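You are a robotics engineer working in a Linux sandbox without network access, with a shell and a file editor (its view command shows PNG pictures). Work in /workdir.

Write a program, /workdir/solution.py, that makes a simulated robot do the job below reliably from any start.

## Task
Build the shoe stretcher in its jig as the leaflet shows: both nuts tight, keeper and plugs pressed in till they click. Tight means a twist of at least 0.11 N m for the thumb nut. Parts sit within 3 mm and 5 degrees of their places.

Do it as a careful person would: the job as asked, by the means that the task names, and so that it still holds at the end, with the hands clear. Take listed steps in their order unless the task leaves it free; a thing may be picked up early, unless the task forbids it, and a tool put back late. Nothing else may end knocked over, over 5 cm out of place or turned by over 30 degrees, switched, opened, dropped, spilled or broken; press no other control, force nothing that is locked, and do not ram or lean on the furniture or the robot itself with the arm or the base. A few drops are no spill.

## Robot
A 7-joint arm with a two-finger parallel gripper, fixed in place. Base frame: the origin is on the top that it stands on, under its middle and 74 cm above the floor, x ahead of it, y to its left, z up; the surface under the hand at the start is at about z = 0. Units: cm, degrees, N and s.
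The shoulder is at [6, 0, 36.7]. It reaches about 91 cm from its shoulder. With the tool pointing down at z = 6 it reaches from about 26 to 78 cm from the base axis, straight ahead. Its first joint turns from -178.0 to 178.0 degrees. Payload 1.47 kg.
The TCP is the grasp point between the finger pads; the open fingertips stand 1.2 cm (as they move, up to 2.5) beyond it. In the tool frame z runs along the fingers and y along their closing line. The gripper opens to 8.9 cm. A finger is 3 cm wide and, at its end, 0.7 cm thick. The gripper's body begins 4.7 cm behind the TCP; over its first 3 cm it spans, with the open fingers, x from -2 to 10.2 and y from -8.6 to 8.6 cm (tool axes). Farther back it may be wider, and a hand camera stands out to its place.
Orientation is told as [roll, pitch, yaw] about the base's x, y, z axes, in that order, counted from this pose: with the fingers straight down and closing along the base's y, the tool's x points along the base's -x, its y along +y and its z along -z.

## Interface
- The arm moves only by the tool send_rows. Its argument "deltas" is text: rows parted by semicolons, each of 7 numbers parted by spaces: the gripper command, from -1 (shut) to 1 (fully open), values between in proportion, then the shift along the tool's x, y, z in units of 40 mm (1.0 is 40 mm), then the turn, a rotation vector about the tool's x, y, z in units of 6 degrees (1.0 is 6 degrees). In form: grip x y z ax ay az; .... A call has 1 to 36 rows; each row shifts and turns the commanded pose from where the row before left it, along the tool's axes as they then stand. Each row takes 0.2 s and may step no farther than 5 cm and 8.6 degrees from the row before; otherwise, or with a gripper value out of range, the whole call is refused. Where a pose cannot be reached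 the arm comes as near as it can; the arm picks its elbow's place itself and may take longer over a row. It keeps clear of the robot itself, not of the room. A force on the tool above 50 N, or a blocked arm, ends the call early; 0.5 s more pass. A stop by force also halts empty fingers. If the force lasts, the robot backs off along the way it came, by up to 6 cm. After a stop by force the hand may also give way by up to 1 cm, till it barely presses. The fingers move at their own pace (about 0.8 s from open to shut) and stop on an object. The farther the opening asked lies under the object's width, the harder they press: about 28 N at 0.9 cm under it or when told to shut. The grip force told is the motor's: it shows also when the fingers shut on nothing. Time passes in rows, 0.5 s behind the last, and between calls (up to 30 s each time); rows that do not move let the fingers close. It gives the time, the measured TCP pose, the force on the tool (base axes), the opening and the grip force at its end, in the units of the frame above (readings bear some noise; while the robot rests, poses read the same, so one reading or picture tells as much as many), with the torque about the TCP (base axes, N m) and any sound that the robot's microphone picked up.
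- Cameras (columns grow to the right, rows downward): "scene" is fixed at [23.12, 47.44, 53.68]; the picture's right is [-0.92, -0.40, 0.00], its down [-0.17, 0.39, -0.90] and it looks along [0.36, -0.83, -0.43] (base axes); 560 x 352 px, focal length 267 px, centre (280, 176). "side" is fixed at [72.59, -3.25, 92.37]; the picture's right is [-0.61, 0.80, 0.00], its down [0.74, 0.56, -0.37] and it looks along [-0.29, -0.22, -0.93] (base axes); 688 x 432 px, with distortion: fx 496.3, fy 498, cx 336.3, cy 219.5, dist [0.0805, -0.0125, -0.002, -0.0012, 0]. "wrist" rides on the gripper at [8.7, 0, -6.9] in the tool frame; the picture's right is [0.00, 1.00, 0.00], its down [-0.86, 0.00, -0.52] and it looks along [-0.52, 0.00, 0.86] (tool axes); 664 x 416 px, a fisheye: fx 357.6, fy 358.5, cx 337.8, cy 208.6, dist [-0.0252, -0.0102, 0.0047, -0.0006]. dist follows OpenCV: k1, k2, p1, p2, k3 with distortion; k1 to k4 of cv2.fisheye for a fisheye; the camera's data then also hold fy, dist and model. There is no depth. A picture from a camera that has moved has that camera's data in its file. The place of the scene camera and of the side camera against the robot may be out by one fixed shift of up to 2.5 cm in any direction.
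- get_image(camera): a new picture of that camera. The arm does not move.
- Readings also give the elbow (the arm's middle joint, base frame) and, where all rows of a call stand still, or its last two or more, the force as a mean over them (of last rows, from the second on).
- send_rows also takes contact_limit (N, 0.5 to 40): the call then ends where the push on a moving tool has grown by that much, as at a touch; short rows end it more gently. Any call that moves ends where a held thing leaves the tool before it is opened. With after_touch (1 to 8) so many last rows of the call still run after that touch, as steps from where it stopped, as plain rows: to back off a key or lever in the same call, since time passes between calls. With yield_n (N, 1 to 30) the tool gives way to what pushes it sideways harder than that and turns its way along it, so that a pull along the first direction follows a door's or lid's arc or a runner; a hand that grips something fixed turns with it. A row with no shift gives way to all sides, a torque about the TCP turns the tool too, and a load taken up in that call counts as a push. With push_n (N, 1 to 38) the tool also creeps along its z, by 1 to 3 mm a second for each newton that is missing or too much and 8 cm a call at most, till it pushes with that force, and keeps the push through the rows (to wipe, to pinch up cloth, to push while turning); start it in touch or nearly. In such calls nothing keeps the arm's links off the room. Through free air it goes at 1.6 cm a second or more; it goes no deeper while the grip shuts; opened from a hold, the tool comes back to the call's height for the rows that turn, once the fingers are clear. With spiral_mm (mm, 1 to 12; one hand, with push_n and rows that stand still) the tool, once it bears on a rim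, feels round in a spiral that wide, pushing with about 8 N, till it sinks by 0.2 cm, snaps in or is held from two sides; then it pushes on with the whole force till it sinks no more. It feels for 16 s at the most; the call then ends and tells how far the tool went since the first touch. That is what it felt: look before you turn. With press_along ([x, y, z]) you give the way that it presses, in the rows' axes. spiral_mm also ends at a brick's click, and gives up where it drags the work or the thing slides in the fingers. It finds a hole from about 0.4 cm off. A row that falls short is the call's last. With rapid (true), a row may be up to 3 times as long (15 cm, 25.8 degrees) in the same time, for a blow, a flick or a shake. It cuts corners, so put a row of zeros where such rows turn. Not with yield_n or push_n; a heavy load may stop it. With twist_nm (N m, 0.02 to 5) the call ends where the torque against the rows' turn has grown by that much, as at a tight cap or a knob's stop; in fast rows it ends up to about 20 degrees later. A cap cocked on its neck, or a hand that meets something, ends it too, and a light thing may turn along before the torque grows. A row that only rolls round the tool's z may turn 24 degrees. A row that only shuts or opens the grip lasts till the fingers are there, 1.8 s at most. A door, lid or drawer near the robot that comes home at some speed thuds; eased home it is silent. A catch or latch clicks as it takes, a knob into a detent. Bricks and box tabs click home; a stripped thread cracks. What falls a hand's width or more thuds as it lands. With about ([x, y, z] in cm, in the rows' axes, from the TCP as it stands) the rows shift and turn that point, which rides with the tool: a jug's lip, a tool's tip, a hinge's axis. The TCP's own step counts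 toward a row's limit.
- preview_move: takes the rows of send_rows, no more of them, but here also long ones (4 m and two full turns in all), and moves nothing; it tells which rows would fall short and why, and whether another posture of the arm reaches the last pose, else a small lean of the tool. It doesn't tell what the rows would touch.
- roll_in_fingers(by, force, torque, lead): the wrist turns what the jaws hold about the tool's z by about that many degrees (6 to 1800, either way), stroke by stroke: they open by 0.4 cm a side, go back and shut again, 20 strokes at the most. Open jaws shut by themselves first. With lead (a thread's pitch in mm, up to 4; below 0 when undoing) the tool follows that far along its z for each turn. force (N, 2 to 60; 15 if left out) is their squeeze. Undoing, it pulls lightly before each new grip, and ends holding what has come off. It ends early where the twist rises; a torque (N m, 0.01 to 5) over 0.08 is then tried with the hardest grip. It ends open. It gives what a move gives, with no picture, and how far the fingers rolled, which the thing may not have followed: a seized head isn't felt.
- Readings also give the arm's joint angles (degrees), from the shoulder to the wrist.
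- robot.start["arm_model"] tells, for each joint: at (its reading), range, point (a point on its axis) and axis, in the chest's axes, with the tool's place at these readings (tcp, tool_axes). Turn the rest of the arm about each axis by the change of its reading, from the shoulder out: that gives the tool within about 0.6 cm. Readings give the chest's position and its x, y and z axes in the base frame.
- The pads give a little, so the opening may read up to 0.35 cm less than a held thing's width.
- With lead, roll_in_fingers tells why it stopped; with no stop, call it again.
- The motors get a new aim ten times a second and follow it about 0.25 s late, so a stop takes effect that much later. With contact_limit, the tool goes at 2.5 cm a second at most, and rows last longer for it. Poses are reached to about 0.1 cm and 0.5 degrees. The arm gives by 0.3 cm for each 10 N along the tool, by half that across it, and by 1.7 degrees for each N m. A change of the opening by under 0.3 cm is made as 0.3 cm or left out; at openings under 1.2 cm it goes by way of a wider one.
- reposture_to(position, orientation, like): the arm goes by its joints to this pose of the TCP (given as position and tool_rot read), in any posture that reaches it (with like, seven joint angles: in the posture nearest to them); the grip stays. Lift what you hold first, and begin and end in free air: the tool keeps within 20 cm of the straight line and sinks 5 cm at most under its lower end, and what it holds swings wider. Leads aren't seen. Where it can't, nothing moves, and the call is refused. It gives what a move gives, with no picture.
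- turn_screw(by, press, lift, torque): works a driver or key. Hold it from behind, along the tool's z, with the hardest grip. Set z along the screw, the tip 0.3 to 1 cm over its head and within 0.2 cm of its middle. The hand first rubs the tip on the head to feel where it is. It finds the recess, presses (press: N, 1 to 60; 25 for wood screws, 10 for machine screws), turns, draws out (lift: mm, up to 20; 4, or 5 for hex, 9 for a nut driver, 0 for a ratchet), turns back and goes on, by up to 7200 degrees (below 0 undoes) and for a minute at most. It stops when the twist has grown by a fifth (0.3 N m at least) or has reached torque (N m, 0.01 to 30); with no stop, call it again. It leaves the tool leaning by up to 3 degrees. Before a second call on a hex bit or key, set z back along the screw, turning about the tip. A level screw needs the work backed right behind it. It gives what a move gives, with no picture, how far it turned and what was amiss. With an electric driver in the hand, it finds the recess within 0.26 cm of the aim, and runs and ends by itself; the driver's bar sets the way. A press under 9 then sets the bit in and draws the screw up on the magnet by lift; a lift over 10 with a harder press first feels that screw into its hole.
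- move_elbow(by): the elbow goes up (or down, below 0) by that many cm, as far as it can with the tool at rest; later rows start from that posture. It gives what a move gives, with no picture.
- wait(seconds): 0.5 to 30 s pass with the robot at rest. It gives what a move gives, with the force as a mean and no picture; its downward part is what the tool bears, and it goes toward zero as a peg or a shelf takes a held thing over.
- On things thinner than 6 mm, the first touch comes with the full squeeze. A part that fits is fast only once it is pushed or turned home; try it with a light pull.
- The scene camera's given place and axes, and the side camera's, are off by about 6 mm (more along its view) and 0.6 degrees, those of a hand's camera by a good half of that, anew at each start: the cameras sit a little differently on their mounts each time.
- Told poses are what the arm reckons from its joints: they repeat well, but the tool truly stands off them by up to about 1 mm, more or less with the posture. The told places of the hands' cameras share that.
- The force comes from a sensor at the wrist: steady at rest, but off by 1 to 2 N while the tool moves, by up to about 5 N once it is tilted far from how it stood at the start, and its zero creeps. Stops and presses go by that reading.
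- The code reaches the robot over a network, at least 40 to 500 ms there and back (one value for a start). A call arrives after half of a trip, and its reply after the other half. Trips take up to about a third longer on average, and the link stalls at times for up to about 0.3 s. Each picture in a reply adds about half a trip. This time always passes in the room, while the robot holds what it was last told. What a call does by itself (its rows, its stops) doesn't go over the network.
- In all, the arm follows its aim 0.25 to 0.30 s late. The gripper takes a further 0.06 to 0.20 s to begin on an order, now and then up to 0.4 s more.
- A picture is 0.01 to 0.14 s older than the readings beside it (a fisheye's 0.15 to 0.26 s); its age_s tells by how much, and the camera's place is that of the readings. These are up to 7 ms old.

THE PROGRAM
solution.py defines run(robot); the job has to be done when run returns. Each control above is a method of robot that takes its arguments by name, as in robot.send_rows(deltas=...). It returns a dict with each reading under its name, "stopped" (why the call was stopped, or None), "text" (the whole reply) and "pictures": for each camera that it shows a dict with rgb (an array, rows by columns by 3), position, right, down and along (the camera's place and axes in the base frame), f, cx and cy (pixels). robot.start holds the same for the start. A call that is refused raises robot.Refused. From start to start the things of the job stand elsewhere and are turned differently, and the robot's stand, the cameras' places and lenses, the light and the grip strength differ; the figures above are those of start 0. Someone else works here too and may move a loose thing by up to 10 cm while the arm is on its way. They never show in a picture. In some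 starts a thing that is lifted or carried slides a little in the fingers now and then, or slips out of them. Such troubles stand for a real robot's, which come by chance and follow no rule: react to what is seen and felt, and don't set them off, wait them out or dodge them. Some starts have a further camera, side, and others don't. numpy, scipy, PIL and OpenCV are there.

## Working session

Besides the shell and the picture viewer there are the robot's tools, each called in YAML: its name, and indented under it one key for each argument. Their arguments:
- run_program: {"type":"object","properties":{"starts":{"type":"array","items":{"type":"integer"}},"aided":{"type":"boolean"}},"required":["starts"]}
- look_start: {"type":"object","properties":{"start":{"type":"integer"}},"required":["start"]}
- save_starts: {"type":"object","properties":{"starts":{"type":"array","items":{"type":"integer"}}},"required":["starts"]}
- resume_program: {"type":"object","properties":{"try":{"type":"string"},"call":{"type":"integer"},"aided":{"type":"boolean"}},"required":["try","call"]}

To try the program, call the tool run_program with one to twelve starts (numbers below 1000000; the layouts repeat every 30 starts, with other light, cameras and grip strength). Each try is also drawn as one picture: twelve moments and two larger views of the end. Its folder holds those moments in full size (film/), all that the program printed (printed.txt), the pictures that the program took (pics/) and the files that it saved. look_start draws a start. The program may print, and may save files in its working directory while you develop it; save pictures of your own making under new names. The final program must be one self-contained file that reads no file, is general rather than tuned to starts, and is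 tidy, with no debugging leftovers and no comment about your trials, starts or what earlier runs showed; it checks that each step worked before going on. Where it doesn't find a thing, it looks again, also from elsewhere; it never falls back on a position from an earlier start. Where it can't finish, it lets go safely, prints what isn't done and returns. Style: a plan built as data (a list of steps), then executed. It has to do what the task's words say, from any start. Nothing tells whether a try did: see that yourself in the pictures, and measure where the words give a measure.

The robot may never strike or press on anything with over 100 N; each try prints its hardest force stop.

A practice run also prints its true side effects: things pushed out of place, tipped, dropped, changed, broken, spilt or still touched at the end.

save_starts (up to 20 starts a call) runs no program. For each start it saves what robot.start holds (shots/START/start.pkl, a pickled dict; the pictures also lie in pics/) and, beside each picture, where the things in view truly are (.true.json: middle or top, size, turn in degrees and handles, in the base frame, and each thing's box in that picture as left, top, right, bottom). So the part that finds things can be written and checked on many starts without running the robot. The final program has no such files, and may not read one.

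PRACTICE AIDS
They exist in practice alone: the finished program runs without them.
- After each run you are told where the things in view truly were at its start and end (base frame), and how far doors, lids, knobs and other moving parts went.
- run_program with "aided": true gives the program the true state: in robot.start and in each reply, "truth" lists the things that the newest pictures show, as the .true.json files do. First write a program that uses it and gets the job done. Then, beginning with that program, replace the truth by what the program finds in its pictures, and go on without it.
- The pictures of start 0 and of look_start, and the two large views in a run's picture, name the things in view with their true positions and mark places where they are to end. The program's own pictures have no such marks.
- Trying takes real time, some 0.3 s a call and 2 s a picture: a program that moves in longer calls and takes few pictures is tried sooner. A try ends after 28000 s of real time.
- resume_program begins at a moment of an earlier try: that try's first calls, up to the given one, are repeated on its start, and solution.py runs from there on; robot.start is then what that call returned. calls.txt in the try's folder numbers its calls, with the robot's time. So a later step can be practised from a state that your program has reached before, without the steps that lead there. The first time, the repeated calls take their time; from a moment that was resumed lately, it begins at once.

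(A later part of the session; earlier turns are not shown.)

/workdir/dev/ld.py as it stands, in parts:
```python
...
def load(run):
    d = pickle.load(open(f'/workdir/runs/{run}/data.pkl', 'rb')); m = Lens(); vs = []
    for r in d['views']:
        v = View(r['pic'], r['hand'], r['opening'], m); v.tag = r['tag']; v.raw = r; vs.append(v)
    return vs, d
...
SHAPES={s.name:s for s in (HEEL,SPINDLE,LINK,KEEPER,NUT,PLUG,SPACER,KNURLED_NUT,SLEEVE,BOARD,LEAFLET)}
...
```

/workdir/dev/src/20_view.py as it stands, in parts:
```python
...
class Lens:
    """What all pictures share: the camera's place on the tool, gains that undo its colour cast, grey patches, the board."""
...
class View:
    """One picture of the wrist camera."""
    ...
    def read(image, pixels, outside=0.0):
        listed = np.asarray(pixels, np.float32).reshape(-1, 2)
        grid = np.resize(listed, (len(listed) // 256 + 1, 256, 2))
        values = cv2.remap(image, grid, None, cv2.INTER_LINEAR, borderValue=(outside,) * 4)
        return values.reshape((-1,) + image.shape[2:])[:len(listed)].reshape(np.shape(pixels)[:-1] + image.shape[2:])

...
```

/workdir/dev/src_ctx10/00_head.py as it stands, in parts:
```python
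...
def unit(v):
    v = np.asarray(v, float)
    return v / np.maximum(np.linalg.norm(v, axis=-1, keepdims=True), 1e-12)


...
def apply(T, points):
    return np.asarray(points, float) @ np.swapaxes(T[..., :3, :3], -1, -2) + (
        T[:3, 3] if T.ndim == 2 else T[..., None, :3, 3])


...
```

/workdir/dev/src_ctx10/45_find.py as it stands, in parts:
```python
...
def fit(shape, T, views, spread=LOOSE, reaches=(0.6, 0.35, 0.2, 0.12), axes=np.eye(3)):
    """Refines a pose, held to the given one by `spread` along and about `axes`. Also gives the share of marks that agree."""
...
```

run_program:
  starts: [70,71,72,73,74,75,76,77,78,79]
  aided: true

```text
start 70: the program ran to its end; ended at 1261 s after 455 calls; force stops 0; side effects: none; picture: runs/032_start70/film.png
truly, at the start (base frame, cm): toe half middle [30.4, 2.3, 2.2], turned -3.0 degrees; toe half middle [24.5, 10.7, 2.2], turned 4.0 degrees; heel block middle [16.6, -38.4, 2.3], turned -43.0 degrees; spreader spindle middle [22.1, -24.0, 2.7], turned 154.0 degrees; toe link middle [40.0, -34.0, 1.9], turned -90.0 degrees; brass keeper middle [40.8, -51.8, 0.9], turned -2.0 degrees; thumb nut middle [26.0, -45.6, 0.5], turned 142.0 degrees; bunion plug middle [32.6, 18.4, 1.0], turned 122.0 degrees; bunion plug middle [44.4, 0.4, 1.0], turned -11.0 degrees; thumb nut middle [24.5, -41.6, 0.5], turned -138.0 degrees; bunion plug middle [39.1, 15.3, 1.0], turned 41.0 degrees; bunion plug middle [46.7, 4.7, 1.0], turned 14.0 degrees; leaflet middle [59.4, -18.0, 13.3], turned -90.0 degrees; parts board middle [39.8, -25.2, 1.3], turned -90.0 degrees; brass spacer middle [36.5, -56.0, 0.7], turned -90.0 degrees
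truly, at the end (base frame, cm): toe half middle [21.8, -25.7, 3.4], turned -91.0 degrees; toe half middle [27.1, -25.7, 3.4], turned -90.0 degrees; heel block middle [24.4, -6.2, 3.5], turned -89.0 degrees; spreader spindle middle [24.4, -9.2, 4.6], turned -90.0 degrees; toe link middle [24.5, -31.3, 4.2], turned -89.0 degrees; brass keeper middle [24.5, -7.1, 5.8], turned -88.0 degrees; thumb nut middle [22.2, -31.2, 4.9], turned 131.0 degrees; bunion plug middle [21.9, -27.8, 4.2], turned 12.0 degrees; bunion plug middle [27.0, -27.8, 4.1], turned -28.0 degrees; thumb nut middle [26.6, -31.2, 4.9], turned -145.0 degrees; bunion plug middle [26.6, -22.6, 5.6], turned -38.0 degrees; bunion plug middle [22.3, -22.6, 5.6], turned -138.0 degrees; parts board middle [39.8, -25.2, 1.3], turned -90.0 degrees; sanding sleeve middle [27.5, -57.8, 2.5], turned -90.0 degrees; brass spacer middle [36.5, -56.0, 0.7], turned -90.0 degrees; leaflet middle [59.4, -18.0, 13.3], turned -90.0 degrees
The shoe stretcher is built.

start 71: the program ran to its end; ended at 1509 s after 500 calls; force stops 0; side effects: none; picture: runs/032_start71/film.png
truly, at the start (base frame, cm): toe half middle [24.6, 8.1, 2.2], turned 51.0 degrees; toe half middle [18.8, 17.2, 2.2], turned 38.0 degrees; heel block middle [48.5, -33.6, 2.3], turned -138.0 degrees; spreader spindle middle [41.6, -4.1, 3.0], turned -45.0 degrees; toe link middle [55.9, -13.4, 1.9], turned -45.0 degrees; brass keeper middle [54.9, -4.8, 1.3], turned -46.0 degrees; thumb nut middle [38.3, -7.8, 0.5], turned -131.0 degrees; bunion plug middle [36.3, 9.1, 1.8], turned -170.0 degrees; bunion plug middle [69.9, -11.8, 1.0], turned 44.0 degrees; thumb nut middle [51.5, -26.0, 0.5], turned 133.0 degrees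; bunion plug middle [47.1, 1.7, 2.1], turned -45.0 degrees; bunion plug middle [38.4, -19.6, 2.2], turned 170.0 degrees; parts board middle [49.5, -7.4, 1.3], turned -45.0 degrees; sanding sleeve middle [63.9, -39.1, 2.5], turned -45.0 degrees; brass spacer middle [68.9, -31.5, 0.7], turned -45.0 degrees; rubber drum middle [68.6, -46.7, 2.5], turned -45.0 degrees
truly, at the end (base frame, cm): toe half middle [37.1, -20.4, 3.4], turned -45.0 degrees; toe half middle [40.9, -16.6, 3.4], turned -45.0 degrees; heel block middle [25.2, -4.7, 3.5], turned -44.0 degrees; spreader spindle middle [27.4, -6.9, 4.6], turned -44.0 degrees; toe link middle [43.0, -22.5, 4.2], turned -44.0 degrees; brass keeper middle [25.8, -5.4, 5.8], turned 136.0 degrees; thumb nut middle [44.5, -20.9, 4.9], turned 175.0 degrees; bunion plug middle [42.3, -18.2, 4.2], turned 151.0 degrees; bunion plug middle [38.4, -14.8, 5.5], turned 30.0 degrees; thumb nut middle [41.4, -24.0, 4.9], turned 119.0 degrees; bunion plug middle [38.7, -21.9, 4.1], turned -44.0 degrees; bunion plug middle [35.3, -17.9, 5.5], turned 171.0 degrees; parts board middle [49.5, -7.4, 1.3], turned -45.0 degrees; sanding sleeve middle [63.9, -39.1, 2.5], turned -45.0 degrees; brass spacer middle [68.9, -31.5, 0.7], turned -45.0 degrees; leaflet middle [58.2, 11.6, 13.3], turned -45.0 degrees
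The shoe stretcher is built.

start 72: the program ran to its end; ended at 1454 s after 472 calls; force stops 0; side effects: none; picture: runs/032_start72/film.png
truly, at the start (base frame, cm): toe half middle [24.4, 5.9, 2.2], turned 7.0 degrees; toe half middle [31.2, 13.9, 2.2], turned 10.0 degrees; heel block middle [26.7, -42.3, 2.3], turned 176.0 degrees; spreader spindle middle [36.6, -20.1, 3.0], turned -91.0 degrees; toe link middle [39.7, -36.8, 1.9], turned -91.0 degrees; brass keeper middle [16.4, -36.8, 0.9], turned 143.0 degrees; thumb nut middle [12.6, -27.1, 0.5], turned -177.0 degrees; bunion plug middle [28.8, -26.7, 2.2], turned 32.0 degrees; bunion plug middle [46.6, -13.1, 1.8], turned -74.0 degrees; thumb nut middle [45.6, -43.8, 1.3], turned -11.0 degrees; bunion plug middle [45.0, -28.8, 1.8], turned -60.0 degrees; bunion plug middle [22.8, -22.1, 2.2], turned 94.0 degrees; leaflet middle [59.4, -18.0, 13.3], turned -90.0 degrees; parts board middle [39.7, -28.1, 1.3], turned -91.0 degrees
truly, at the end (base frame, cm): toe half middle [21.7, -25.7, 3.4], turned -90.0 degrees; toe half middle [27.1, -25.8, 3.4], turned -90.0 degrees; heel block middle [24.5, -6.1, 3.5], turned -89.0 degrees; spreader spindle middle [24.5, -9.3, 4.6], turned -90.0 degrees; toe link middle [24.5, -31.3, 4.2], turned -90.0 degrees; brass keeper middle [24.5, -7.0, 5.8], turned 90.0 degrees; thumb nut middle [22.2, -31.3, 4.9], turned -129.0 degrees; bunion plug middle [22.2, -22.7, 5.5], turned 23.0 degrees; bunion plug middle [21.8, -27.9, 4.2], turned -176.0 degrees; thumb nut middle [26.6, -31.4, 4.9], turned -32.0 degrees; bunion plug middle [26.6, -22.7, 5.5], turned -46.0 degrees; bunion plug middle [27.0, -27.9, 4.2], turned 93.0 degrees; parts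 board middle [39.7, -28.1, 1.3], turned -91.0 degrees; sanding sleeve middle [27.5, -57.8, 2.5], turned -90.0 degrees; brass spacer middle [36.5, -56.0, 0.7], turned -90.0 degrees; leaflet middle [59.4, -18.0, 13.3], turned -90.0 degrees
The shoe stretcher is built.

start 73: the program ran to its end; ended at 1327 s after 493 calls; force stops 0; side effects: none; picture: runs/032_start73/film.png
truly, at the start (base frame, cm): toe half middle [12.2, 33.2, 2.2], turned 81.0 degrees; toe half middle [1.3, 34.8, 2.2], turned 112.0 degrees; heel block middle [56.8, 5.6, 2.3], turned 116.0 degrees; spreader spindle middle [32.1, 35.7, 3.0], turned 0.0 degrees; toe link middle [48.8, 39.3, 1.9], turned 0.0 degrees; brass keeper middle [54.3, 27.5, 0.9], turned 45.0 degrees; thumb nut middle [53.0, 57.2, 0.5], turned -80.0 degrees; bunion plug middle [17.9, 32.4, 1.0], turned 175.0 degrees; bunion plug middle [45.2, 40.3, 1.8], turned -96.0 degrees; thumb nut middle [56.4, 52.5, 0.5], turned -46.0 degrees; bunion plug middle [42.3, 22.9, 2.2], turned -119.0 degrees; bunion plug middle [38.1, 28.3, 2.2], turned 126.0 degrees; leaflet middle [28.5, 59.1, 13.3], turned 1.0 degrees; parts board middle [40.1, 39.0, 1.3], turned 0.0 degrees
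truly, at the end (base frame, cm): toe half middle [40.7, 21.7, 3.4], turned -1.0 degrees; toe half middle [40.7, 27.1, 3.4], turned 0.0 degrees; heel block middle [21.1, 24.5, 3.5], turned 0.0 degrees; spreader spindle middle [24.2, 24.5, 4.6], turned 0.0 degrees; toe link middle [46.3, 24.4, 4.2], turned 0.0 degrees; brass keeper middle [22.0, 24.5, 5.8], turned 0.0 degrees; thumb nut middle [46.2, 22.2, 4.9], turned -90.0 degrees; bunion plug middle [42.8, 21.8, 4.1], turned 100.0 degrees; bunion plug middle [42.9, 27.0, 4.1], turned -105.0 degrees; thumb nut middle [46.3, 26.6, 4.9], turned -60.0 degrees; bunion plug middle [37.6, 22.3, 5.5], turned -126.0 degrees; bunion plug middle [37.7, 26.6, 5.5], turned 124.0 degrees; parts board middle [40.1, 39.0, 1.3], turned 0.0 degrees; sanding sleeve middle [72.8, 27.5, 2.5], turned 0.0 degrees; brass spacer middle [71.0, 36.5, 0.7], turned 0.0 degrees; leaflet middle [27.9, 59.0, 13.3], turned 1.0 degrees
The shoe stretcher is built.

start 74: the program ran to its end; ended at 1702 s after 650 calls; force stops 0; side effects: none; picture: runs/032_start74/film.png
truly, at the start (base frame, cm): toe half middle [22.4, 65.2, 2.2], turned 0.0 degrees; toe half middle [23.2, 71.3, 2.2], turned 5.0 degrees; heel block middle [16.8, 18.2, 2.3], turned 20.0 degrees; spreader spindle middle [26.2, 46.0, 2.7], turned -10.0 degrees; toe link middle [40.0, 31.0, 1.9], turned -90.0 degrees; brass keeper middle [27.0, 21.2, 0.9], turned -73.0 degrees; thumb nut middle [23.4, 25.8, 0.5], turned 120.0 degrees; bunion plug middle [45.1, 69.3, 1.0], turned -47.0 degrees; bunion plug middle [44.5, 53.1, 2.1], turned -90.0 degrees; thumb nut middle [42.3, 38.9, 1.3], turned 176.0 degrees; bunion plug middle [46.0, 16.8, 1.0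], turned -3.0 degrees; bunion plug middle [38.0, 59.4, 1.8], turned -47.0 degrees
truly, at the end (base frame, cm): toe half middle [21.8, 39.2, 3.4], turned -90.0 degrees; toe half middle [27.1, 39.2, 3.4], turned -90.0 degrees; heel block middle [24.4, 58.9, 3.5], turned -89.0 degrees; spreader spindle middle [24.4, 55.7, 4.6], turned -90.0 degrees; toe link middle [24.4, 33.6, 4.2], turned -90.0 degrees; brass keeper middle [24.4, 58.0, 5.8], turned 91.0 degrees; thumb nut middle [22.3, 33.6, 4.9], turned 139.0 degrees; bunion plug middle [27.0, 37.0, 4.1], turned 152.0 degrees; bunion plug middle [21.9, 37.0, 4.1], turned -70.0 degrees; thumb nut middle [26.6, 33.6, 4.9], turned 170.0 degrees; bunion plug middle [22.3, 42.2, 5.5], turned 37.0 degrees; bunion plug middle [26.6, 42.2, 5.5], turned -48.0 degrees; parts board middle [39.7, 39.8, 1.3], turned -90.0 degrees; brass spacer middle [29.4, 17.1, 0.7], turned -64.0 degrees; sanding sleeve middle [27.5, 7.2, 2.5], turned -90.0 degrees; leaflet middle [58.4, 45.4, 13.3], turned -92.0 degrees
The shoe stretcher is built.

start 75: the program ran to its end; ended at 2316 s after 975 calls; force stops 0; side effects: none; picture: runs/032_start75/film.png
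truly, at the start (base frame, cm): toe half middle [6.3, 27.4, 2.2], turned 88.0 degrees; toe half middle [-1.4, 37.1, 2.2], turned 96.0 degrees; heel block middle [53.0, 17.4, 2.3], turned -95.0 degrees; spreader spindle middle [27.3, 36.5, 3.0], turned 0.0 degrees; toe link middle [44.0, 40.0, 1.9], turned 0.0 degrees; brass keeper middle [50.9, 42.3, 1.7], turned -49.0 degrees; thumb nut middle [45.6, 33.7, 1.3], turned 155.0 degrees; bunion plug middle [22.3, 31.9, 1.1], turned 167.0 degrees; bunion plug middle [36.1, 25.7, 2.2], turned 8.0 degrees; thumb nut middle [61.4, 42.6, 0.5], turned -93.0 degrees; bunion plug middle [13.7, 38.4, 1.8], turned 33.0 degrees; bunion plug middle [60.5, 30.7, 1.0], turned -167.0 degrees; sanding sleeve middle [67.8, 27.5, 2.5], turned 0.0 degrees; parts board middle [35.3, 39.7, 1.3], turned 0.0 degrees; brass spacer middle [66.0, 36.5, 0.7], turned 0.0 degrees; rubber drum middle [76.5, 25.5, 2.5], turned 0.0 degrees
truly, at the end (base frame, cm): toe half middle [35.7, 21.8, 3.4], turned 0.0 degrees; toe half middle [35.7, 27.2, 3.4], turned 0.0 degrees; heel block middle [16.1, 24.5, 3.5], turned 1.0 degrees; spreader spindle middle [19.3, 24.5, 4.6], turned 0.0 degrees; toe link middle [41.3, 24.6, 4.2], turned 0.0 degrees; brass keeper middle [17.0, 24.5, 5.8], turned 2.0 degrees; thumb nut middle [41.2, 26.7, 4.9], turned 142.0 degrees; bunion plug middle [37.8, 27.1, 4.1], turned 171.0 degrees; bunion plug middle [32.6, 26.7, 5.6], turned 11.0 degrees; thumb nut middle [41.2, 22.3, 4.9], turned -109.0 degrees; bunion plug middle [32.6, 22.4, 5.6], turned -2.0 degrees; bunion plug middle [37.8, 21.9, 4.1], turned -8.0 degrees; parts board middle [35.2, 39.7, 1.3], turned 0.0 degrees; sanding sleeve middle [67.9, 27.5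, 2.5], turned 0.0 degrees; brass spacer middle [66.0, 36.5, 0.7], turned 0.0 degrees; leaflet middle [24.4, 58.9, 13.3], turned 3.0 degrees
The shoe stretcher is built.

start 76: the program ran to its end; ended at 3560 s after 1332 calls; force stops 0; side effects: none; picture: runs/032_start76/film.png
truly, at the start (base frame, cm): toe half middle [29.2, 68.5, 2.2], turned -5.0 degrees; toe half middle [35.9, 77.9, 2.2], turned 16.0 degrees; heel block middle [5.9, 23.4, 2.3], turned -90.0 degrees; spreader spindle middle [36.3, 48.5, 3.0], turned -91.0 degrees; toe link middle [39.4, 31.8, 1.9], turned -91.0 degrees; brass keeper middle [38.0, 13.4, 0.9], turned -158.0 degrees; thumb nut middle [44.0, 14.3, 0.5], turned -148.0 degrees; bunion plug middle [42.9, 60.5, 1.8], turned 114.0 degrees; bunion plug middle [47.1, 72.2, 1.0], turned -13.0 degrees; thumb nut middle [44.2, 40.4, 1.3], turned 129.0 degrees; bunion plug middle [28.3, 34.3, 2.2], turned 178.0 degrees; bunion plug middle [43.5, 69.4, 1.0], turned -114.0 degrees; parts board middle [39.3, 40.5, 1.3], turned -91.0 degrees
truly, at the end (base frame, cm): toe half middle [21.8, 39.2, 3.4], turned -91.0 degrees; toe half middle [27.2, 39.2, 3.4], turned -90.0 degrees; heel block middle [24.5, 58.8, 3.5], turned -89.0 degrees; spreader spindle middle [24.5, 55.7, 4.6], turned -90.0 degrees; toe link middle [24.5, 33.7, 4.2], turned -91.0 degrees; brass keeper middle [24.5, 57.9, 5.8], turned -89.0 degrees; thumb nut middle [26.6, 33.7, 4.9], turned -123.0 degrees; bunion plug middle [27.1, 37.1, 4.2], turned -106.0 degrees; bunion plug middle [26.7, 42.3, 5.6], turned 8.0 degrees; thumb nut middle [22.2, 33.7, 4.9], turned 137.0 degrees; bunion plug middle [22.3, 42.3, 5.6], turned -178.0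 degrees; bunion plug middle [10.7, 13.1, 1.0], turned 155.0 degrees; parts board middle [39.3, 40.5, 1.3], turned -91.0 degrees; sanding sleeve middle [27.5, 7.2, 2.5], turned -90.0 degrees; brass spacer middle [36.3, 11.3, 0.7], turned -104.0 degrees; leaflet middle [58.8, 46.6, 13.3], turned -93.0 degrees
Stopped: no plug to be found. Not done: right front plug.

start 77: the program ran to its end; ended at 1482 s after 491 calls; force stops 0; side effects: none; picture: runs/032_start77/film.png
truly, at the start (base frame, cm): toe half middle [31.0, 1.5, 2.2], turned 4.0 degrees; toe half middle [26.3, 10.2, 2.2], turned 15.0 degrees; heel block middle [6.6, -52.3, 2.3], turned -173.0 degrees; spreader spindle middle [20.9, -22.1, 2.7], turned 4.0 degrees; toe link middle [35.0, -34.0, 1.9], turned -90.0 degrees; brass keeper middle [36.6, -51.1, 0.9], turned -42.0 degrees; thumb nut middle [41.3, -32.6, 1.3], turned 57.0 degrees; bunion plug middle [27.2, 19.7, 1.0], turned 122.0 degrees; bunion plug middle [38.9, 12.1, 1.0], turned 168.0 degrees; thumb nut middle [10.0, -39.0, 0.5], turned -21.0 degrees; bunion plug middle [34.7, -28.9, 1.8], turned -19.0 degrees; bunion plug middle [11.9, -31.4, 1.0], turned -101.0 degrees; leaflet middle [54.4, -18.0, 13.3], turned -90.0 degrees; parts board middle [34.8, -25.3, 1.3], turned -90.0 degrees
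truly, at the end (base frame, cm): toe half middle [16.8, -25.7, 3.4], turned -90.0 degrees; toe half middle [22.1, -25.7, 3.4], turned -90.0 degrees; heel block middle [19.4, -6.2, 3.5], turned -89.0 degrees; spreader spindle middle [19.4, -9.2, 4.6], turned -90.0 degrees; toe link middle [19.4, -31.3, 4.2], turned -89.0 degrees; brass keeper middle [19.5, -7.1, 5.8], turned -89.0 degrees; thumb nut middle [17.3, -31.2, 4.9], turned 16.0 degrees; bunion plug middle [17.3, -22.6, 5.6], turned 12.0 degrees; bunion plug middle [21.6, -22.7, 5.5], turned 94.0 degrees; thumb nut middle [21.6, -31.3, 4.9], turned -5.0 degrees; bunion plug middle [16.9, -27.8, 4.1], turned 180.0 degrees; bunion plug middle [22.0, -27.9, 4.2], turned -10.0 degrees; parts board middle [34.8, -25.3, 1.3], turned -90.0 degrees; sanding sleeve middle [22.5, -57.8, 2.5], turned -90.0 degrees; brass spacer middle [31.5, -56.0, 0.7], turned -90.0 degrees; leaflet middle [54.4, -18.0, 13.3], turned -90.0 degrees
The shoe stretcher is built.

start 78: the program ran to its end; ended at 1271 s after 446 calls; force stops 0; side effects: none; picture: runs/032_start78/film.png
truly, at the start (base frame, cm): toe half middle [67.9, -27.1, 2.2], turned -80.0 degrees; toe half middle [79.5, -22.9, 2.2], turned -61.0 degrees; heel block middle [19.0, -25.6, 2.3], turned -130.0 degrees; spreader spindle middle [48.5, -37.0, 3.0], turned -179.0 degrees; toe link middle [31.8, -40.7, 1.9], turned -179.0 degrees; brass keeper middle [27.6, -18.3, 0.9], turned -41.0 degrees; thumb nut middle [39.3, -42.9, 1.3], turned 45.0 degrees; bunion plug middle [35.3, -43.3, 1.8], turned 81.0 degrees; bunion plug middle [68.8, -45.8, 1.0], turned 7.0 degrees; thumb nut middle [23.8, -40.3, 1.3], turned -151.0 degrees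; bunion plug middle [45.3, -23.0, 2.2], turned -69.0 degrees; bunion plug middle [18.3, -40.8, 1.0], turned 31.0 degrees; parts board middle [40.6, -40.3, 1.3], turned -179.0 degrees
truly, at the end (base frame, cm): toe half middle [39.2, -21.8, 3.4], turned -180.0 degrees; toe half middle [39.2, -27.1, 3.4], turned -180.0 degrees; heel block middle [58.8, -24.6, 3.5], turned 180.0 degrees; spreader spindle middle [55.7, -24.5, 4.6], turned 179.0 degrees; toe link middle [33.6, -24.4, 4.2], turned 179.0 degrees; brass keeper middle [57.9, -24.6, 5.8], turned 0.0 degrees; thumb nut middle [33.6, -22.3, 4.9], turned 56.0 degrees; bunion plug middle [42.2, -22.3, 5.6], turned 108.0 degrees; bunion plug middle [42.2, -26.6, 5.5], turned -40.0 degrees; thumb nut middle [33.6, -26.6, 4.9], turned -144.0 degrees; bunion plug middle [37.0, -27.0, 4.1], turned -77.0 degrees; bunion plug middle [37.0, -21.9, 4.1], turned 63.0 degrees; parts board middle [40.6, -40.3, 1.3], turned -179.0 degrees; sanding sleeve middle [7.2, -27.5, 2.5], turned -180.0 degrees; brass spacer middle [9.0, -36.5, 0.7], turned 180.0 degrees; leaflet middle [47.0, -59.4, 13.3], turned 180.0 degrees
The shoe stretcher is built.

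start 79: the program ran to its end; ended at 1245 s after 452 calls; force stops 0; side effects: none; picture: runs/032_start79/film.png
truly, at the start (base frame, cm): toe half middle [14.3, 29.6, 2.2], turned 96.0 degrees; toe half middle [5.6, 34.8, 2.2], turned 98.0 degrees; heel block middle [69.4, 48.1, 2.3], turned -137.0 degrees; spreader spindle middle [32.3, 36.5, 3.0], turned 0.0 degrees; toe link middle [49.0, 40.0, 1.9], turned 0.0 degrees; brass keeper middle [65.5, 32.8, 0.9], turned -129.0 degrees; thumb nut middle [47.9, 32.3, 0.9], turned 153.0 degrees; bunion plug middle [44.9, 43.6, 1.8], turned 110.0 degrees; bunion plug middle [53.2, 42.6, 1.8], turned 19.0 degrees; thumb nut middle [48.8, 10.9, 0.5], turned 151.0 degrees; bunion plug middle [57.1, 31.2, 1.0], turned -33.0 degrees; bunion plug middle [16.3, 44.1, 1.0], turned -162.0 degrees; sanding sleeve middle [72.8, 27.5, 2.5], turned 0.0 degrees
truly, at the end (base frame, cm): toe half middle [40.7, 21.8, 3.4], turned 0.0 degrees; toe half middle [40.7, 27.1, 3.4], turned 0.0 degrees; heel block middle [21.2, 24.4, 3.5], turned 1.0 degrees; spreader spindle middle [24.2, 24.4, 4.6], turned 0.0 degrees; toe link middle [46.3, 24.4, 4.2], turned 0.0 degrees; brass keeper middle [22.1, 24.5, 5.8], turned -179.0 degrees; thumb nut middle [46.3, 26.6, 4.9], turned 178.0 degrees; bunion plug middle [37.7, 26.6, 5.5], turned 99.0 degrees; bunion plug middle [42.8, 27.0, 4.2], turned 12.0 degrees; thumb nut middle [46.2, 22.3, 4.9], turned 159.0 degrees; bunion plug middle [42.8, 21.9, 4.1], turned -32.0 degrees; bunion plug middle [37.6, 22.3, 5.6], turned 152.0 degrees; parts board middle [40.3, 39.7, 1.3], turned 0.0 degrees; sanding sleeve middle [72.8, 27.5, 2.5], turned 0.0 degrees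; leaflet middle [31.7, 57.9, 13.3], turned 0.0 degrees; brass spacer middle [71.0, 36.5, 0.7], turned 0.0 degrees
The shoe stretcher is built.
```

```bash
cd /workdir/dev; ./sm 032 | grep "==\|!!\|^end\|ASIDE.*ASIDE\|NUDGE" | cut -c1-300
```

```text
== 032_start70
end calls 455 views 83 clock 1261 cpu 80
== 032_start71
heel block#91: l25/25 !!a part slipped out of the fingers 
keeper#178: !!a part slipped out of the fingers 
end calls 500 views 98 clock 1509 cpu 102
== 032_start72
Ltoe#18: ASIDE(plug t0) T-0.03 ASIDE(plug t0) T0.00 l10/10 HAND[0.01, -0.06, 0.26] t3 T0.65 SP[-0.02, -0.02, 0.09] | chk [0.0, 0.07, 0.05] a0.78
end calls 472 views 89 clock 1454 cpu 178
== 032_start73
Ltoe#15: ASIDE(plug t0) T-0.03 ASIDE(plug t0) T0.00 l0/0 T0.05 | chk [-0.0, -0.0, 0.11] a0.76
Lnut#213: ASIDE(nut t0) NUDGE ASIDE(nut t0) T0.03 l0/0 T0.43 r720 r720 r720 r10! r1! | chk [0.04, 0.01, -0.14] a0.71
Rnut#271: ASIDE(nut t0) NUDGE !!no way to take the thumb nut 
end calls 493 views 99 clock 1327 cpu 81
== 032_start74
Ltoe#13: ASIDE(spindle t12) T0.00 l25/25 !!a part slipped out of the fingers 
keeper#196: ASIDE(keeper t180) T0.10 ASIDE(keeper t90) T0.03 l38/15 T0.35 1N noclick -0.03 PRESS T0.32 23N* | chk [0.03, -0.09, -0.04] a0.86
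LfrontP#471: l25/25 !!a part slipped out of the fingers 
LfrontP#504: ASIDE(plug t180) T0.04 ASIDE(plug t93) T-0.02 l36/15 T0.70>0.58 @[0.05, 0.03] 21N noclick -0.01 PRESS T0.64 17N* | chk [0.0, -0.05, -0.1] a0.80
end calls 650 views 115 clock 1702 cpu 88
== 032_start75
RinstepP#326: l0/0 !!a part slipped out of the fingers 
LfrontP#388: ASIDE(plug t93) !!the plug does not lie as it seemed to 
LfrontP#399: ASIDE(plug t171) !!a part slipped out of the fingers 
LfrontP#422: ASIDE(plug t180) !!the plug does not lie as it seemed to 
LfrontP#434: ASIDE(plug t180) T-0.01 ASIDE(plug t180) T-0.04 ASIDE(plug t93) T-0.05 l36/15 T0.67>0.58 @[0.05, 0.11] 13N noclick -0.01 PRESS T0.56 8N* | chk [0.09, 0.03, -0.1] a0.93
RfrontP#538: ASIDE(plug t93) NUDGE T- T- ASIDE(plug t93) T0.02 l36/15 T0.80>0.58 @[0.06, 0.03] 19N noclick -0.02 PRESS T0.67 42N noclick 0.72 !!the right front plug is not home | chk [-0.09, -0.06, 0.41] a0.92
RfrontP#628: PRESS T0.62 43N noclick 0.71 !!the right front plug is not home | chk [-0.15, -0.11, 0.41] a0.90
RfrontP#654: l7/5 HAND[0.2, 0.03, 0.11] t1 T1.05>1.05 T1.04>1.04 T1.03>1.04 T1.05>1.05 T1.05>1.05 T1.04>1.03 T1.04>1.04 T1.06>1.06 T1.04>1.03 T1.06>1.03 T1.01>1.05 T1.04>1.03 HAND[0.21, -0.01, 0.09] t3 T1.05>1.04 T1.05>1.04 T1.05>1.04 T1.05>1.04 T1.05>1.04 T1.02>1.01 T1.04>1.03 T1.02>1.01 !!a part s
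RfrontP#824: NUDGE T- T- gone(plug) gone(plug) ASIDE(plug t93) T-0.01 l36/15 !!a part slipped out of the fingers 
end calls 975 views 157 clock 2316 cpu 139
== 032_start76
Ltoe#13: ASIDE(plug t0) T- ASIDE(half t0) NUDGE ASIDE(half t0) T- ASIDE(half t0) T0.12 l0/0 HAND[0.0, 0.18, 0.04] t0 T0.01 | chk [0.04, -0.18, -0.04] a0.72
Rtoe#105: !!the toe half is no longer where it was 
LfrontP#438: l20/20 HAND[0.06, -0.02, -0.26] t0 T0.58 17N noclick -0.03 PRESS T- 0N noclick -0.01 !!the left front plug is not home | chk [-0.22, -0.37, 0.24] a0.00
RfrontP#525: !!no plug to be found 
RfrontP#593: gone(plug) !!no plug to be found 
RfrontP#660: gone(plug) gone(plug) gone(plug) gone(plug) !!no plug to be found 
RfrontP#756: gone(plug) gone(plug) !!no plug to be found 
RfrontP#831: gone(plug) gone(plug) !!no plug to be found 
RfrontP#906: gone(plug) gone(plug) !!no plug to be found 
RfrontP#981: gone(plug) gone(plug) !!no plug to be found 
RfrontP#1074: gone(plug) gone(plug) gone(plug) gone(plug) gone(plug) !!no plug to be found 
RfrontP#1182: gone(plug) gone(plug) !!no plug to be found 
RfrontP#1257: gone(plug) !!no plug to be found 
end calls 1332 views 429 clock 3560 cpu 222
== 032_start77
LinstepP#280: l15/15 !!the plug does not sit in the fingers as planned T-0.02 
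end calls 491 views 93 clock 1482 cpu 134
== 032_start78
Ltoe#15: ASIDE(plug t0) T0.01 ASIDE(half t0) T- l0/0 T0.01 | chk [0.17, -0.05, 0.15] a0.84
end calls 446 views 84 clock 1271 cpu 60
== 032_start79
end calls 452 views 79 clock 1245 cpu 50
```

```bash
cd /workdir/dev; export OMP_NUM_THREADS=1; awk '/> do +left front plug/{c++} c==1' ../runs/032_start76/log.txt | cut -c1-250 | head -42; ./sm 032_start75 | tail -4 | cut -c280-; ./sm 032_start75 | tail -2; grep -n "spacer" ../runs/032_start76/log.txt | cut -c1-160 | head -8;  grep -n "spacer" ../runs/032_start74/log.txt | cut -c1-160 | head -5
```

```text
> do  left front plug [call 438, t 1236]
  > inspect  <plug [-24.24  19.91   1.02] y141.6 t92.9 s0.57> [call 438, t 1236]
    view 86 q [ 66.  69. -13.  60.  43.  35. 121.]
    view 87 q [ 74.  75.   0.  38. -29.  62. -94.]
    view 88 q [ 59.  74.  -7.  48.  38.  46. 109.]
  < inspect True <plug [-23.2  19.1   0. ] y86.7 t0.0 s0.69> TRUE bunion plug d[ 0.15 -0.05  0.  ] dyaw 110.8 tilt 0
  < choose_grasp <grasp c4.58 w1.9 open 3.3/3.3 lean 25/25 q[  65.   86.   -0.   32.  -22.   44. -129.]>
  < choose_grasp <grasp c2.47 w1.9 open 3.3/3.3 lean 20/20 q[62. 85. -0. 35. -3. 40.  7.]>
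  > take  <plug [-23.2  19.1   0. ] y86.7 t0.0 s0.69>  [call 446, t 1272]
    view 89 q [64. 78. -5. 42.  4. 40.  4.]
    fit plug (v89) moved [-0.03  0.25 -0.01] [ 0. -0. -0.] agreed 0.83 -> [-23.45  19.08  -0.01] y86.7 t0.0 T bunion plug d[ 0.12  0.19 -0.01] dyaw 110.8 tilt 0
    #451 send_rows {'contact_limit': 6} p[43.52, 69.45, 3.32] q[63 85 -4 33  3 41  5] F[0.0, 0.1, -1.0] M[0.03, -0.07, 0.03] w3.29  
  > insert  left front plug [call 453, t 1292]
    view 90 q [105.  38. -42. 119.  20.  52. 140.]
    fit plug (v90) moved [ 0.02  0.02 -0.  ] [ 0.05 -0.   -0.  ] agreed 0.56 -> [9.02 2.37 5.7 ] y-60.5 t0.1 
    fit plug (v90) moved [ 0.01  0.32 -0.28] [-20.81   0.15   0.04] agreed 0.81 -> [9.2  2.36 5.51] y-62.2 t20.8 
    in hand  TRUE bunion plug d[ 0.06 -0.02 -0.26] dyaw 108.9 tilt 0
    fit toe half (v90) moved [0. 0. 0.] [0. 0. 0.] agreed 0.00 -> [6.78 2.54 1.2 ] y-0.4 t0.0 T toe half d[ 0.04  0.03 -0.05] dyaw -0.3 tilt 0
    #457 send_rows {'contact_limit': 8} p[26.96, 36.28, 7.89] q[ 97  26 -33 137  37  24 124] F[0.2, 0.1, -0.3] M[0.0, -0.02, 0.03] w1.89  
    #458 send_rows {'contact_limit': 8} p[27.03, 36.22, 7.78] q[ 97  26 -33 137  37  24 124] F[0.1, 0.3, -0.5] M[-0.02, -0.03, 0.03] w1.89  
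    #459 send_rows {'contact_limit': 3.0} p[26.98, 36.21, 7.09] q[ 96  27 -31 137  39  22 123] F[0.1, 0.6, -0.3] M[-0.07, -0.04, 0.03] w1.89 stopped in row 7: TOUCH 
    touch True [-0.01 -0.01  0.83]
  pushed 17 N clicked False over floor -0.03
  #466 send_rows {} p[26.93, 36.05, 6.81] q[ 95  27 -31 137  39  22 122] F[0.0, 0.2, -0.6] M[-0.02, -0.05, 0.02] w3.26  {'heard': 'thud'}
  > press  left front plug <plug [9.12 2.42 3.43] y-62.3 t0.3 s0.69> [call 467, t 1318]
    #469 reposture_to  p[26.91, 36.04, 17.82] q[ 60   4   0 139   0  35 151] F[0.1, 0.2, -1.1] M[0.0, -0.04, 0.02] w3.26  
    #472 send_rows {'contact_limit': 3.0} p[27.1, 37.09, 7.12] q[ 53  23   6 137  -7  19  65] F[-0.1, 0.8, -1.1] M[-0.11, -0.07, 0.02] w0.00  
    touch False [ 0.08  0.1  -0.06]
    pushed -0 N clicked False over floor -0.01
  < press False
  > check  left front plug [call 474, t 1334]
    view 91 q [ 48.  13.   9. 136.   4.  32.  68.]
    view 92 q [ 40.  17.  22. 132. -13.  37. -18.]
    fit toe half (v91, v92) moved [0. 0. 0.] [0. 0. 0.] agreed 0.00 -> [6.78 2.54 1.2 ] y-0.4 t0.0 T toe half d[ 0.04  0.03 -0.05] dyaw -0.3 tilt 0
    fit plug (v91, v92) moved [-0.22 -0.36  0.24] [0.07 0.02 0.  ] agreed 0.00 -> [9.31 2.21 3.34] y-62.3 t0.1 T toe half d[-0.29 -2.49  0.94] dyaw -62.2 tilt 0
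    view 93 q [ 47.  20.  27. 118. -24.  56. -31.]
    view 94 q [ 41.  25.  14. 109.  -0.  59.  25.]
    fit toe half (v91, v92, v93, v94) moved [0. 0. 0.] [0. 0. 0.] agreed 0.00 -> [6.78 2.54 1.2 ] y-0.4 t0.0 T toe half d[ 0.04  0.03 -0.05] dyaw -0.3 tilt 0
    fit plug (v91, v92, v93, v94) moved [-0.22 -0.37  0.24] [0.06 0.02 0.  ] agreed 0.00 -> [9.32 2.2  3.34] y-62.3 t0.1 T toe half d[-0.3  -2.5   0.94] dyaw -62.2 tilt 0
    TROUBLE the left front plug is not home
  TROUBLE the left front plug is not home
> recover  [call 483, t 1350]
T1.02>1.01 !!a part slipped out of the fingers 



RfrontP#897: ASIDE(plug t93) T-0.01 l36/15 HAND[0.0, -0.0, -0.13] t3 T0.86>0.86 T0.85>0.61 @[0.04, 0.13] 29N noclick 0.08 PRESS T0.60 26N* | chk [-0.05, 0.09, -0.09] a0.92
end calls 975 views 157 clock 2316 cpu 139
52:  notice_small + <spacer [35.09 11.96 -0.15] y86.9 t0.2 s0.82> 
252:    notice_small - <spacer [35.29 11.9  -0.15] y86.8 t0.2 s0.82>
531:  notice_small + <toe link [29.64  8.78 -0.03] y-174.5 t0.0 s0.92>  TRUE brass spacer d[-2.88  5.19 -0.53] dyaw -160.4 tilt 0
532:  notice_small + <spacer [35.   11.51  0.24] y94.9 t0.0 s0.91>  TRUE brass spacer d[-0.14 -0.17  0.22] dyaw 109.0 tilt 0
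19:  notice_small + <spacer [28.95  4.88 -0.21] y75.3 t0.1 s0.92> 
257:    notice_small - <spacer [29.11  4.93 -0.21] y75.3 t0.1 s0.92>
259:    notice_small + <spacer [29.03  4.96  0.02] y88.6 t0.2 s0.96>  TRUE brass spacer d[-0.02  0.04 -0.01] dyaw 62.6 tilt 0
```

```bash
cd /workdir/dev; export OMP_NUM_THREADS=1; awk '/> do +right front plug/{c++} c>=1 && c<=3' ../runs/032_start75/log.txt | grep "fit \|leaned\|pushed\|> insert\|> press\|in hand\|TROUBLE\|< inspect" | cut -c1-220 | sed -n 4,62p
```

```text
  < inspect True <plug [28.85 -3.5   0.14] y117.2 t51.0 s0.80> TRUE bunion plug d[ 0.03 -0.02 -0.03] dyaw 139.4 tilt 50
    fit plug (v114) moved [ 0.06 -0.07  0.  ] [ 0.   -0.    0.01] agreed 0.96 -> [28.91 -3.57  0.14] y117.2 t51.0 T bunion plug d[ 0.09 -0.09 -0.03] dyaw 139.4 tilt 50
  > insert  right front plug [call 587, t 1625]
    fit plug (v115) moved [-0.03 -0.01  0.05] [0.   0.65 0.  ] agreed 0.72 -> [ 8.96 -2.68  5.78] y179.9 t1.0 
    fit plug (v115) moved [-0.08 -0.01  0.03] [ 0.01  2.25 -0.  ] agreed 0.72 -> [ 8.87 -2.68  5.76] y179.9 t2.6 
    in hand  TRUE bunion plug d[ 0.11  0.05 -0.02] dyaw 151.1 tilt 2
    fit toe half (v115) moved [-0.11 -0.03  0.07] [ 0.   -0.   -0.02] agreed 1.00 -> [ 6.67 -2.83  1.27] y0.1 t0.0 T toe half d[-0.09 -0.01  0.02] dyaw 0.3 tilt 0
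    leaned 9 N [0.06 0.03 0.58]
  pushed 19 N clicked False over floor -0.02
  > press  right front plug <plug [ 8.89 -2.72  3.5 ] y179.9 t0.1 s0.80> [call 605, t 1652]
    pushed 42 N clicked False over floor 0.72
    fit toe half (v116, v117) moved [0. 0. 0.] [0. 0. 0.] agreed 0.00 -> [ 6.67 -2.83  1.2 ] y0.1 t0.0 T toe half d[-0.09 -0.01 -0.05] dyaw 0.3 tilt 0
    fit plug (v116, v117) moved [-0.09 -0.06  0.41] [ 3.51 -6.46  0.1 ] agreed 0.92 -> [ 8.91 -2.71  3.52] y179.8 t7.4 T bunion plug d[ 0.03  0.05 -0.09] dyaw 150.9 tilt 10
    TROUBLE the right front plug is not home
  TROUBLE the right front plug is not home
  > press  right front plug <plug [ 8.91 -2.71  3.52] y179.8 t7.4 s0.80> [call 628, t 1698]
    pushed 43 N clicked False over floor 0.71
    fit toe half (v118, v119) moved [0. 0. 0.] [0. 0. 0.] agreed 0.00 -> [ 6.67 -2.83  1.2 ] y0.1 t0.0 T toe half d[-0.09 -0.01 -0.05] dyaw 0.3 tilt 0
    fit plug (v118, v119) moved [-0.15 -0.11  0.41] [ 4.29 -4.52 -2.27] agreed 0.90 -> [ 8.8  -2.74  3.52] y177.3 t6.2 T bunion plug d[-0.04  0.01 -0.09] dyaw 147.5 tilt 10
    TROUBLE the right front plug is not home
  TROUBLE the right front plug is not home
  < inspect True <plug [ 8.92 -2.73  3.83] y-170.0 t11.2 s0.77> TRUE bunion plug d[-0.02  0.03  0.21] dyaw 160.2 tilt 10
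    fit plug (v125) moved [ 0.21 -0.01 -0.02] [ 0.   -0.01 -0.  ] agreed 0.87 -> [ 9.13 -2.73  3.81] y-170.0 t11.2 T bunion plug d[0.19 0.02 0.19] dyaw 160.2 tilt 10
  > insert  right front plug [call 667, t 1785]
    fit plug (v126) moved [-0.01 -0.02 -0.02] [ 0.08 -0.38  0.  ] agreed 0.85 -> [ 8.88 -2.79  5.61] y-165.4 t0.5 
    fit plug (v126) moved [-0.19 -0.05 -0.19] [-0.3   1.37  0.  ] agreed 0.86 -> [ 8.65 -2.84  5.44] y-165.4 t1.3 
    in hand  TRUE bunion plug d[0.2  0.03 0.11] dyaw 160.8 tilt 1
    fit toe half (v126) moved [-0.   -0.06  0.01] [ 0.   -0.   -0.04] agreed 1.00 -> [ 6.67 -2.89  1.21] y0.0 t0.0 T toe half d[-0.09 -0.07 -0.04] dyaw 0.2 tilt 0
    leaned 9 N [0.04 0.03 1.05]
    leaned 10 N [-0.09 -0.04  1.04]
    leaned 9 N [ 0.2  -0.1   1.04]
    leaned 10 N [-0.06  0.28  1.05]
    leaned 10 N [-0.   -0.25  1.05]
    leaned 10 N [0.2  0.15 1.03]
    leaned 9 N [-0.1   0.11  1.04]
    leaned 9 N [-0.16 -0.04  1.06]
    leaned 9 N [-0.01 -0.26  1.03]
    leaned 11 N [-0.18 -0.12  1.03]
    leaned 10 N [ 0.15 -0.13  1.05]
    leaned 10 N [0.19 0.22 1.03]
    fit plug (v127) moved [-0.02 -0.01  0.  ] [-0.01  0.05  0.  ] agreed 0.81 -> [ 8.77 -2.83  5.69] y-165.4 t0.1 
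    fit plug (v127) moved [-0.2  -0.05 -0.17] [-0.7   3.27  0.  ] agreed 0.83 -> [ 8.52 -2.88  5.52] y-165.4 t3.4 
    in hand  TRUE bunion plug d[ 0.21 -0.01  0.09] dyaw 159.8 tilt 3
    fit toe half (v127) moved [ 0.1   0.01 -0.04] [0.   0.   0.01] agreed 1.00 -> [ 6.77 -2.89  1.16] y0.1 t0.0 T toe half d[-0.09 -0.17 -0.09] dyaw 0.2 tilt 0
    leaned 10 N [0.07 0.06 1.04]
    leaned 10 N [-0.11 -0.06  1.04]
    leaned 10 N [ 0.13 -0.17  1.04]
    leaned 10 N [-0.11  0.18  1.04]
    leaned 10 N [-0.01 -0.13  1.04]
    leaned 10 N [ 0.19 -0.01  1.01]
    leaned 10 N [0.12 0.24 1.03]
    leaned 10 N [-0.18 -0.06  1.01]
    TROUBLE a part slipped out of the fingers
  TROUBLE a part slipped out of the fingers
```

```bash
cd /workdir/dev; export OMP_NUM_THREADS=1; timeout 200 python t_slid.py >/dev/null; cat > t_x.py <<'E'
exec(open('/workdir/dev/ld.py').read())
rows=pickle.load(open('slid.pkl','rb')); E=[]
for r in rows:
    if 12<r['tilt']<168: continue
    p=dict(r['pic']['pic']); p['rgb']=cv2.imdecode(p['rgb'],1); v=View(p,r['pic']['hand'],r['pic']['opening'],Lens(r['mount'],r['gains'])); sh=SHAPES[r['shape']]; mid=(sh.points.min(0)+sh.points.max(0))/2
    if np.linalg.norm(r['e0'])>0.55: continue
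    R=v.hand[:3,:3]; T0=r['before']
    firm=fit(sh,T0,[v],np.r_[0.05,0.02,0.05,0.003,0.03,0.003],(0.3,0.2,0.12),R)
    down=fit(sh,T0,[v],np.r_[0.03,0.03,0.3,0.003,0.003,0.003],(0.5,0.3,0.2,0.12))
    both=fit(sh,T0,[v],np.r_[0.03,0.03,0.15,0.01,0.01,0.003],(0.4,0.3,0.2,0.12))
    er=lambda T:(r['true']-apply(T,mid))
    E.append((r['run'],r['view'],r['shape'],er(T0),er(firm[0]),er(down[0]),er(both[0]),firm[1],down[1],both[1],R))
pickle.dump(E,open('e.pkl','wb'))
for sh in ('plug','thumb nut','keeper'):
    e=[x for x in E if x[2]==sh]
    for k,n in ((3,'none'),(4,'firm'),(5,'down'),(6,'both')):
        lat=np.array([abs(x[k]@unit(x[10][:,0]*(1,1,0))) for x in e]); print(sh,len(e),n,'lateral pct',np.percentile(lat,(50,75,90,97,100)).round(2),'z',np.percentile([abs(x[k][2]) for x in e],(50,90,100)).round(2))
for x in E:
    if x[8]>x[7]+0.05 or x[8]<x[7]-0.15 or abs(x[3][2])>0.25: print(*x[:3],*[y.round(2) for y in x[3:7]],np.round(x[7:10],2))
E
timeout 500 python t_x.py
```

```text
plug 215 none lateral pct [0.07 0.12 0.16 0.21 0.27] z [0.04 0.12 0.33]
plug 215 firm lateral pct [0.08 0.12 0.17 0.21 0.38] z [0.05 0.12 0.25]
plug 215 down lateral pct [0.07 0.11 0.16 0.2  0.27] z [0.07 0.14 0.53]
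plug 215 both lateral pct [0.07 0.11 0.16 0.2  0.27] z [0.07 0.14 0.4 ]
thumb nut 108 none lateral pct [0.06 0.11 0.16 0.21 0.31] z [0.04 0.09 0.2 ]
thumb nut 108 firm lateral pct [0.06 0.11 0.13 0.16 0.23] z [0.06 0.12 0.18]
thumb nut 108 down lateral pct [0.05 0.1  0.14 0.18 0.29] z [0.07 0.14 0.25]
thumb nut 108 both lateral pct [0.05 0.1  0.14 0.18 0.28] z [0.07 0.14 0.25]
keeper 56 none lateral pct [0.05 0.13 0.18 0.2  0.23] z [0.05 0.12 0.43]
keeper 56 firm lateral pct [0.06 0.14 0.2  0.25 0.29] z [0.08 0.13 0.32]
keeper 56 down lateral pct [0.06 0.12 0.18 0.19 0.23] z [0.11 0.16 0.25]
keeper 56 both lateral pct [0.06 0.12 0.18 0.19 0.23] z [0.11 0.15 0.23]
025_start22 98 plug [-0.17 -0.03 -0.3 ] [-0.28 -0.14 -0.13] [-0.16 -0.03  0.06] [-0.17 -0.04  0.04] [0.87 0.88 0.88]
025_start27 49 keeper [-0.2   0.07 -0.43] [-0.26  0.12 -0.32] [-0.2   0.07  0.18] [-0.2   0.07  0.11] [0.48 0.67 0.7 ]
026_start21 69 thumb nut [-0.17  0.02  0.01] [-0.17  0.06  0.03] [-0.16  0.11  0.05] [-0.16  0.1   0.04] [0.79 0.87 0.87]
026_start21 75 thumb nut [-0.11  0.    0.04] [-0.1   0.05  0.07] [-0.09  0.09  0.08] [-0.09  0.09  0.08] [0.91 0.99 0.99]
026_start21 96 plug [-0.02 -0.01  0.12] [-0.03  0.    0.13] [-0.05  0.02  0.14] [-0.05  0.02  0.15] [0.47 0.56 0.59]
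030_start50 48 keeper [ 0.1  -0.09  0.08] [ 0.11 -0.06  0.09] [ 0.1  -0.09  0.15] [ 0.11 -0.09  0.15] [0.93 0.76 0.77]
030_start51 67 thumb nut [ 0.05 -0.04 -0.03] [ 0.05  0.01 -0.  ] [0.06 0.05 0.01] [0.06 0.05 0.01] [0.87 0.97 0.97]
030_start54 99 plug [0.04 0.02 0.28] [0.07 0.03 0.25] [0.04 0.03 0.22] [0.04 0.03 0.23] [0.87 0.86 0.86]
030_start57 56 thumb nut [ 0.01 -0.08  0.1 ] [ 0.02 -0.06  0.1 ] [ 0.03 -0.08  0.06] [ 0.03 -0.08  0.06] [0.69 0.53 0.54]
031_start60 90 plug [-0.22  0.07 -0.33] [-0.38  0.07 -0.17] [-0.2   0.08  0.08] [-0.22  0.08  0.06] [0.85 0.92 0.92]
031_start67 52 thumb nut [-0.04 -0.09  0.02] [-0.02 -0.12  0.05] [ 0.07 -0.13  0.09] [ 0.07 -0.13  0.09] [0.77 0.94 0.94]
031_start67 58 thumb nut [ 0.11 -0.01  0.05] [0.11 0.03 0.07] [0.06 0.09 0.1 ] [0.06 0.09 0.1 ] [0.73 0.94 0.95]
031_start67 71 plug [-0.04  0.08  0.02] [-0.04  0.06  0.02] [-0.06  0.02  0.03] [-0.06  0.02  0.03] [0.6  0.72 0.72]
031_start67 77 plug [0.04 0.03 0.06] [0.09 0.05 0.12] [0.04 0.09 0.17] [0.04 0.09 0.17] [0.78 0.84 0.83]
031_start67 83 plug [-0.18  0.    0.04] [-0.17 -0.02  0.04] [-0.17 -0.05  0.03] [-0.17 -0.05  0.03] [0.76 0.82 0.82]
032_start76 90 plug [-0.05  0.22 -0.  ] [-0.07  0.2  -0.  ] [-0.11  0.21  0.01] [-0.11  0.21  0.01] [0.6  0.66 0.67]
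032_start79 46 thumb nut [ 0.02 -0.17 -0.13] [ 0.01 -0.15 -0.13] [ 0.06 -0.13 -0.13] [ 0.06 -0.13 -0.13] [0.93 0.98 0.99]
```

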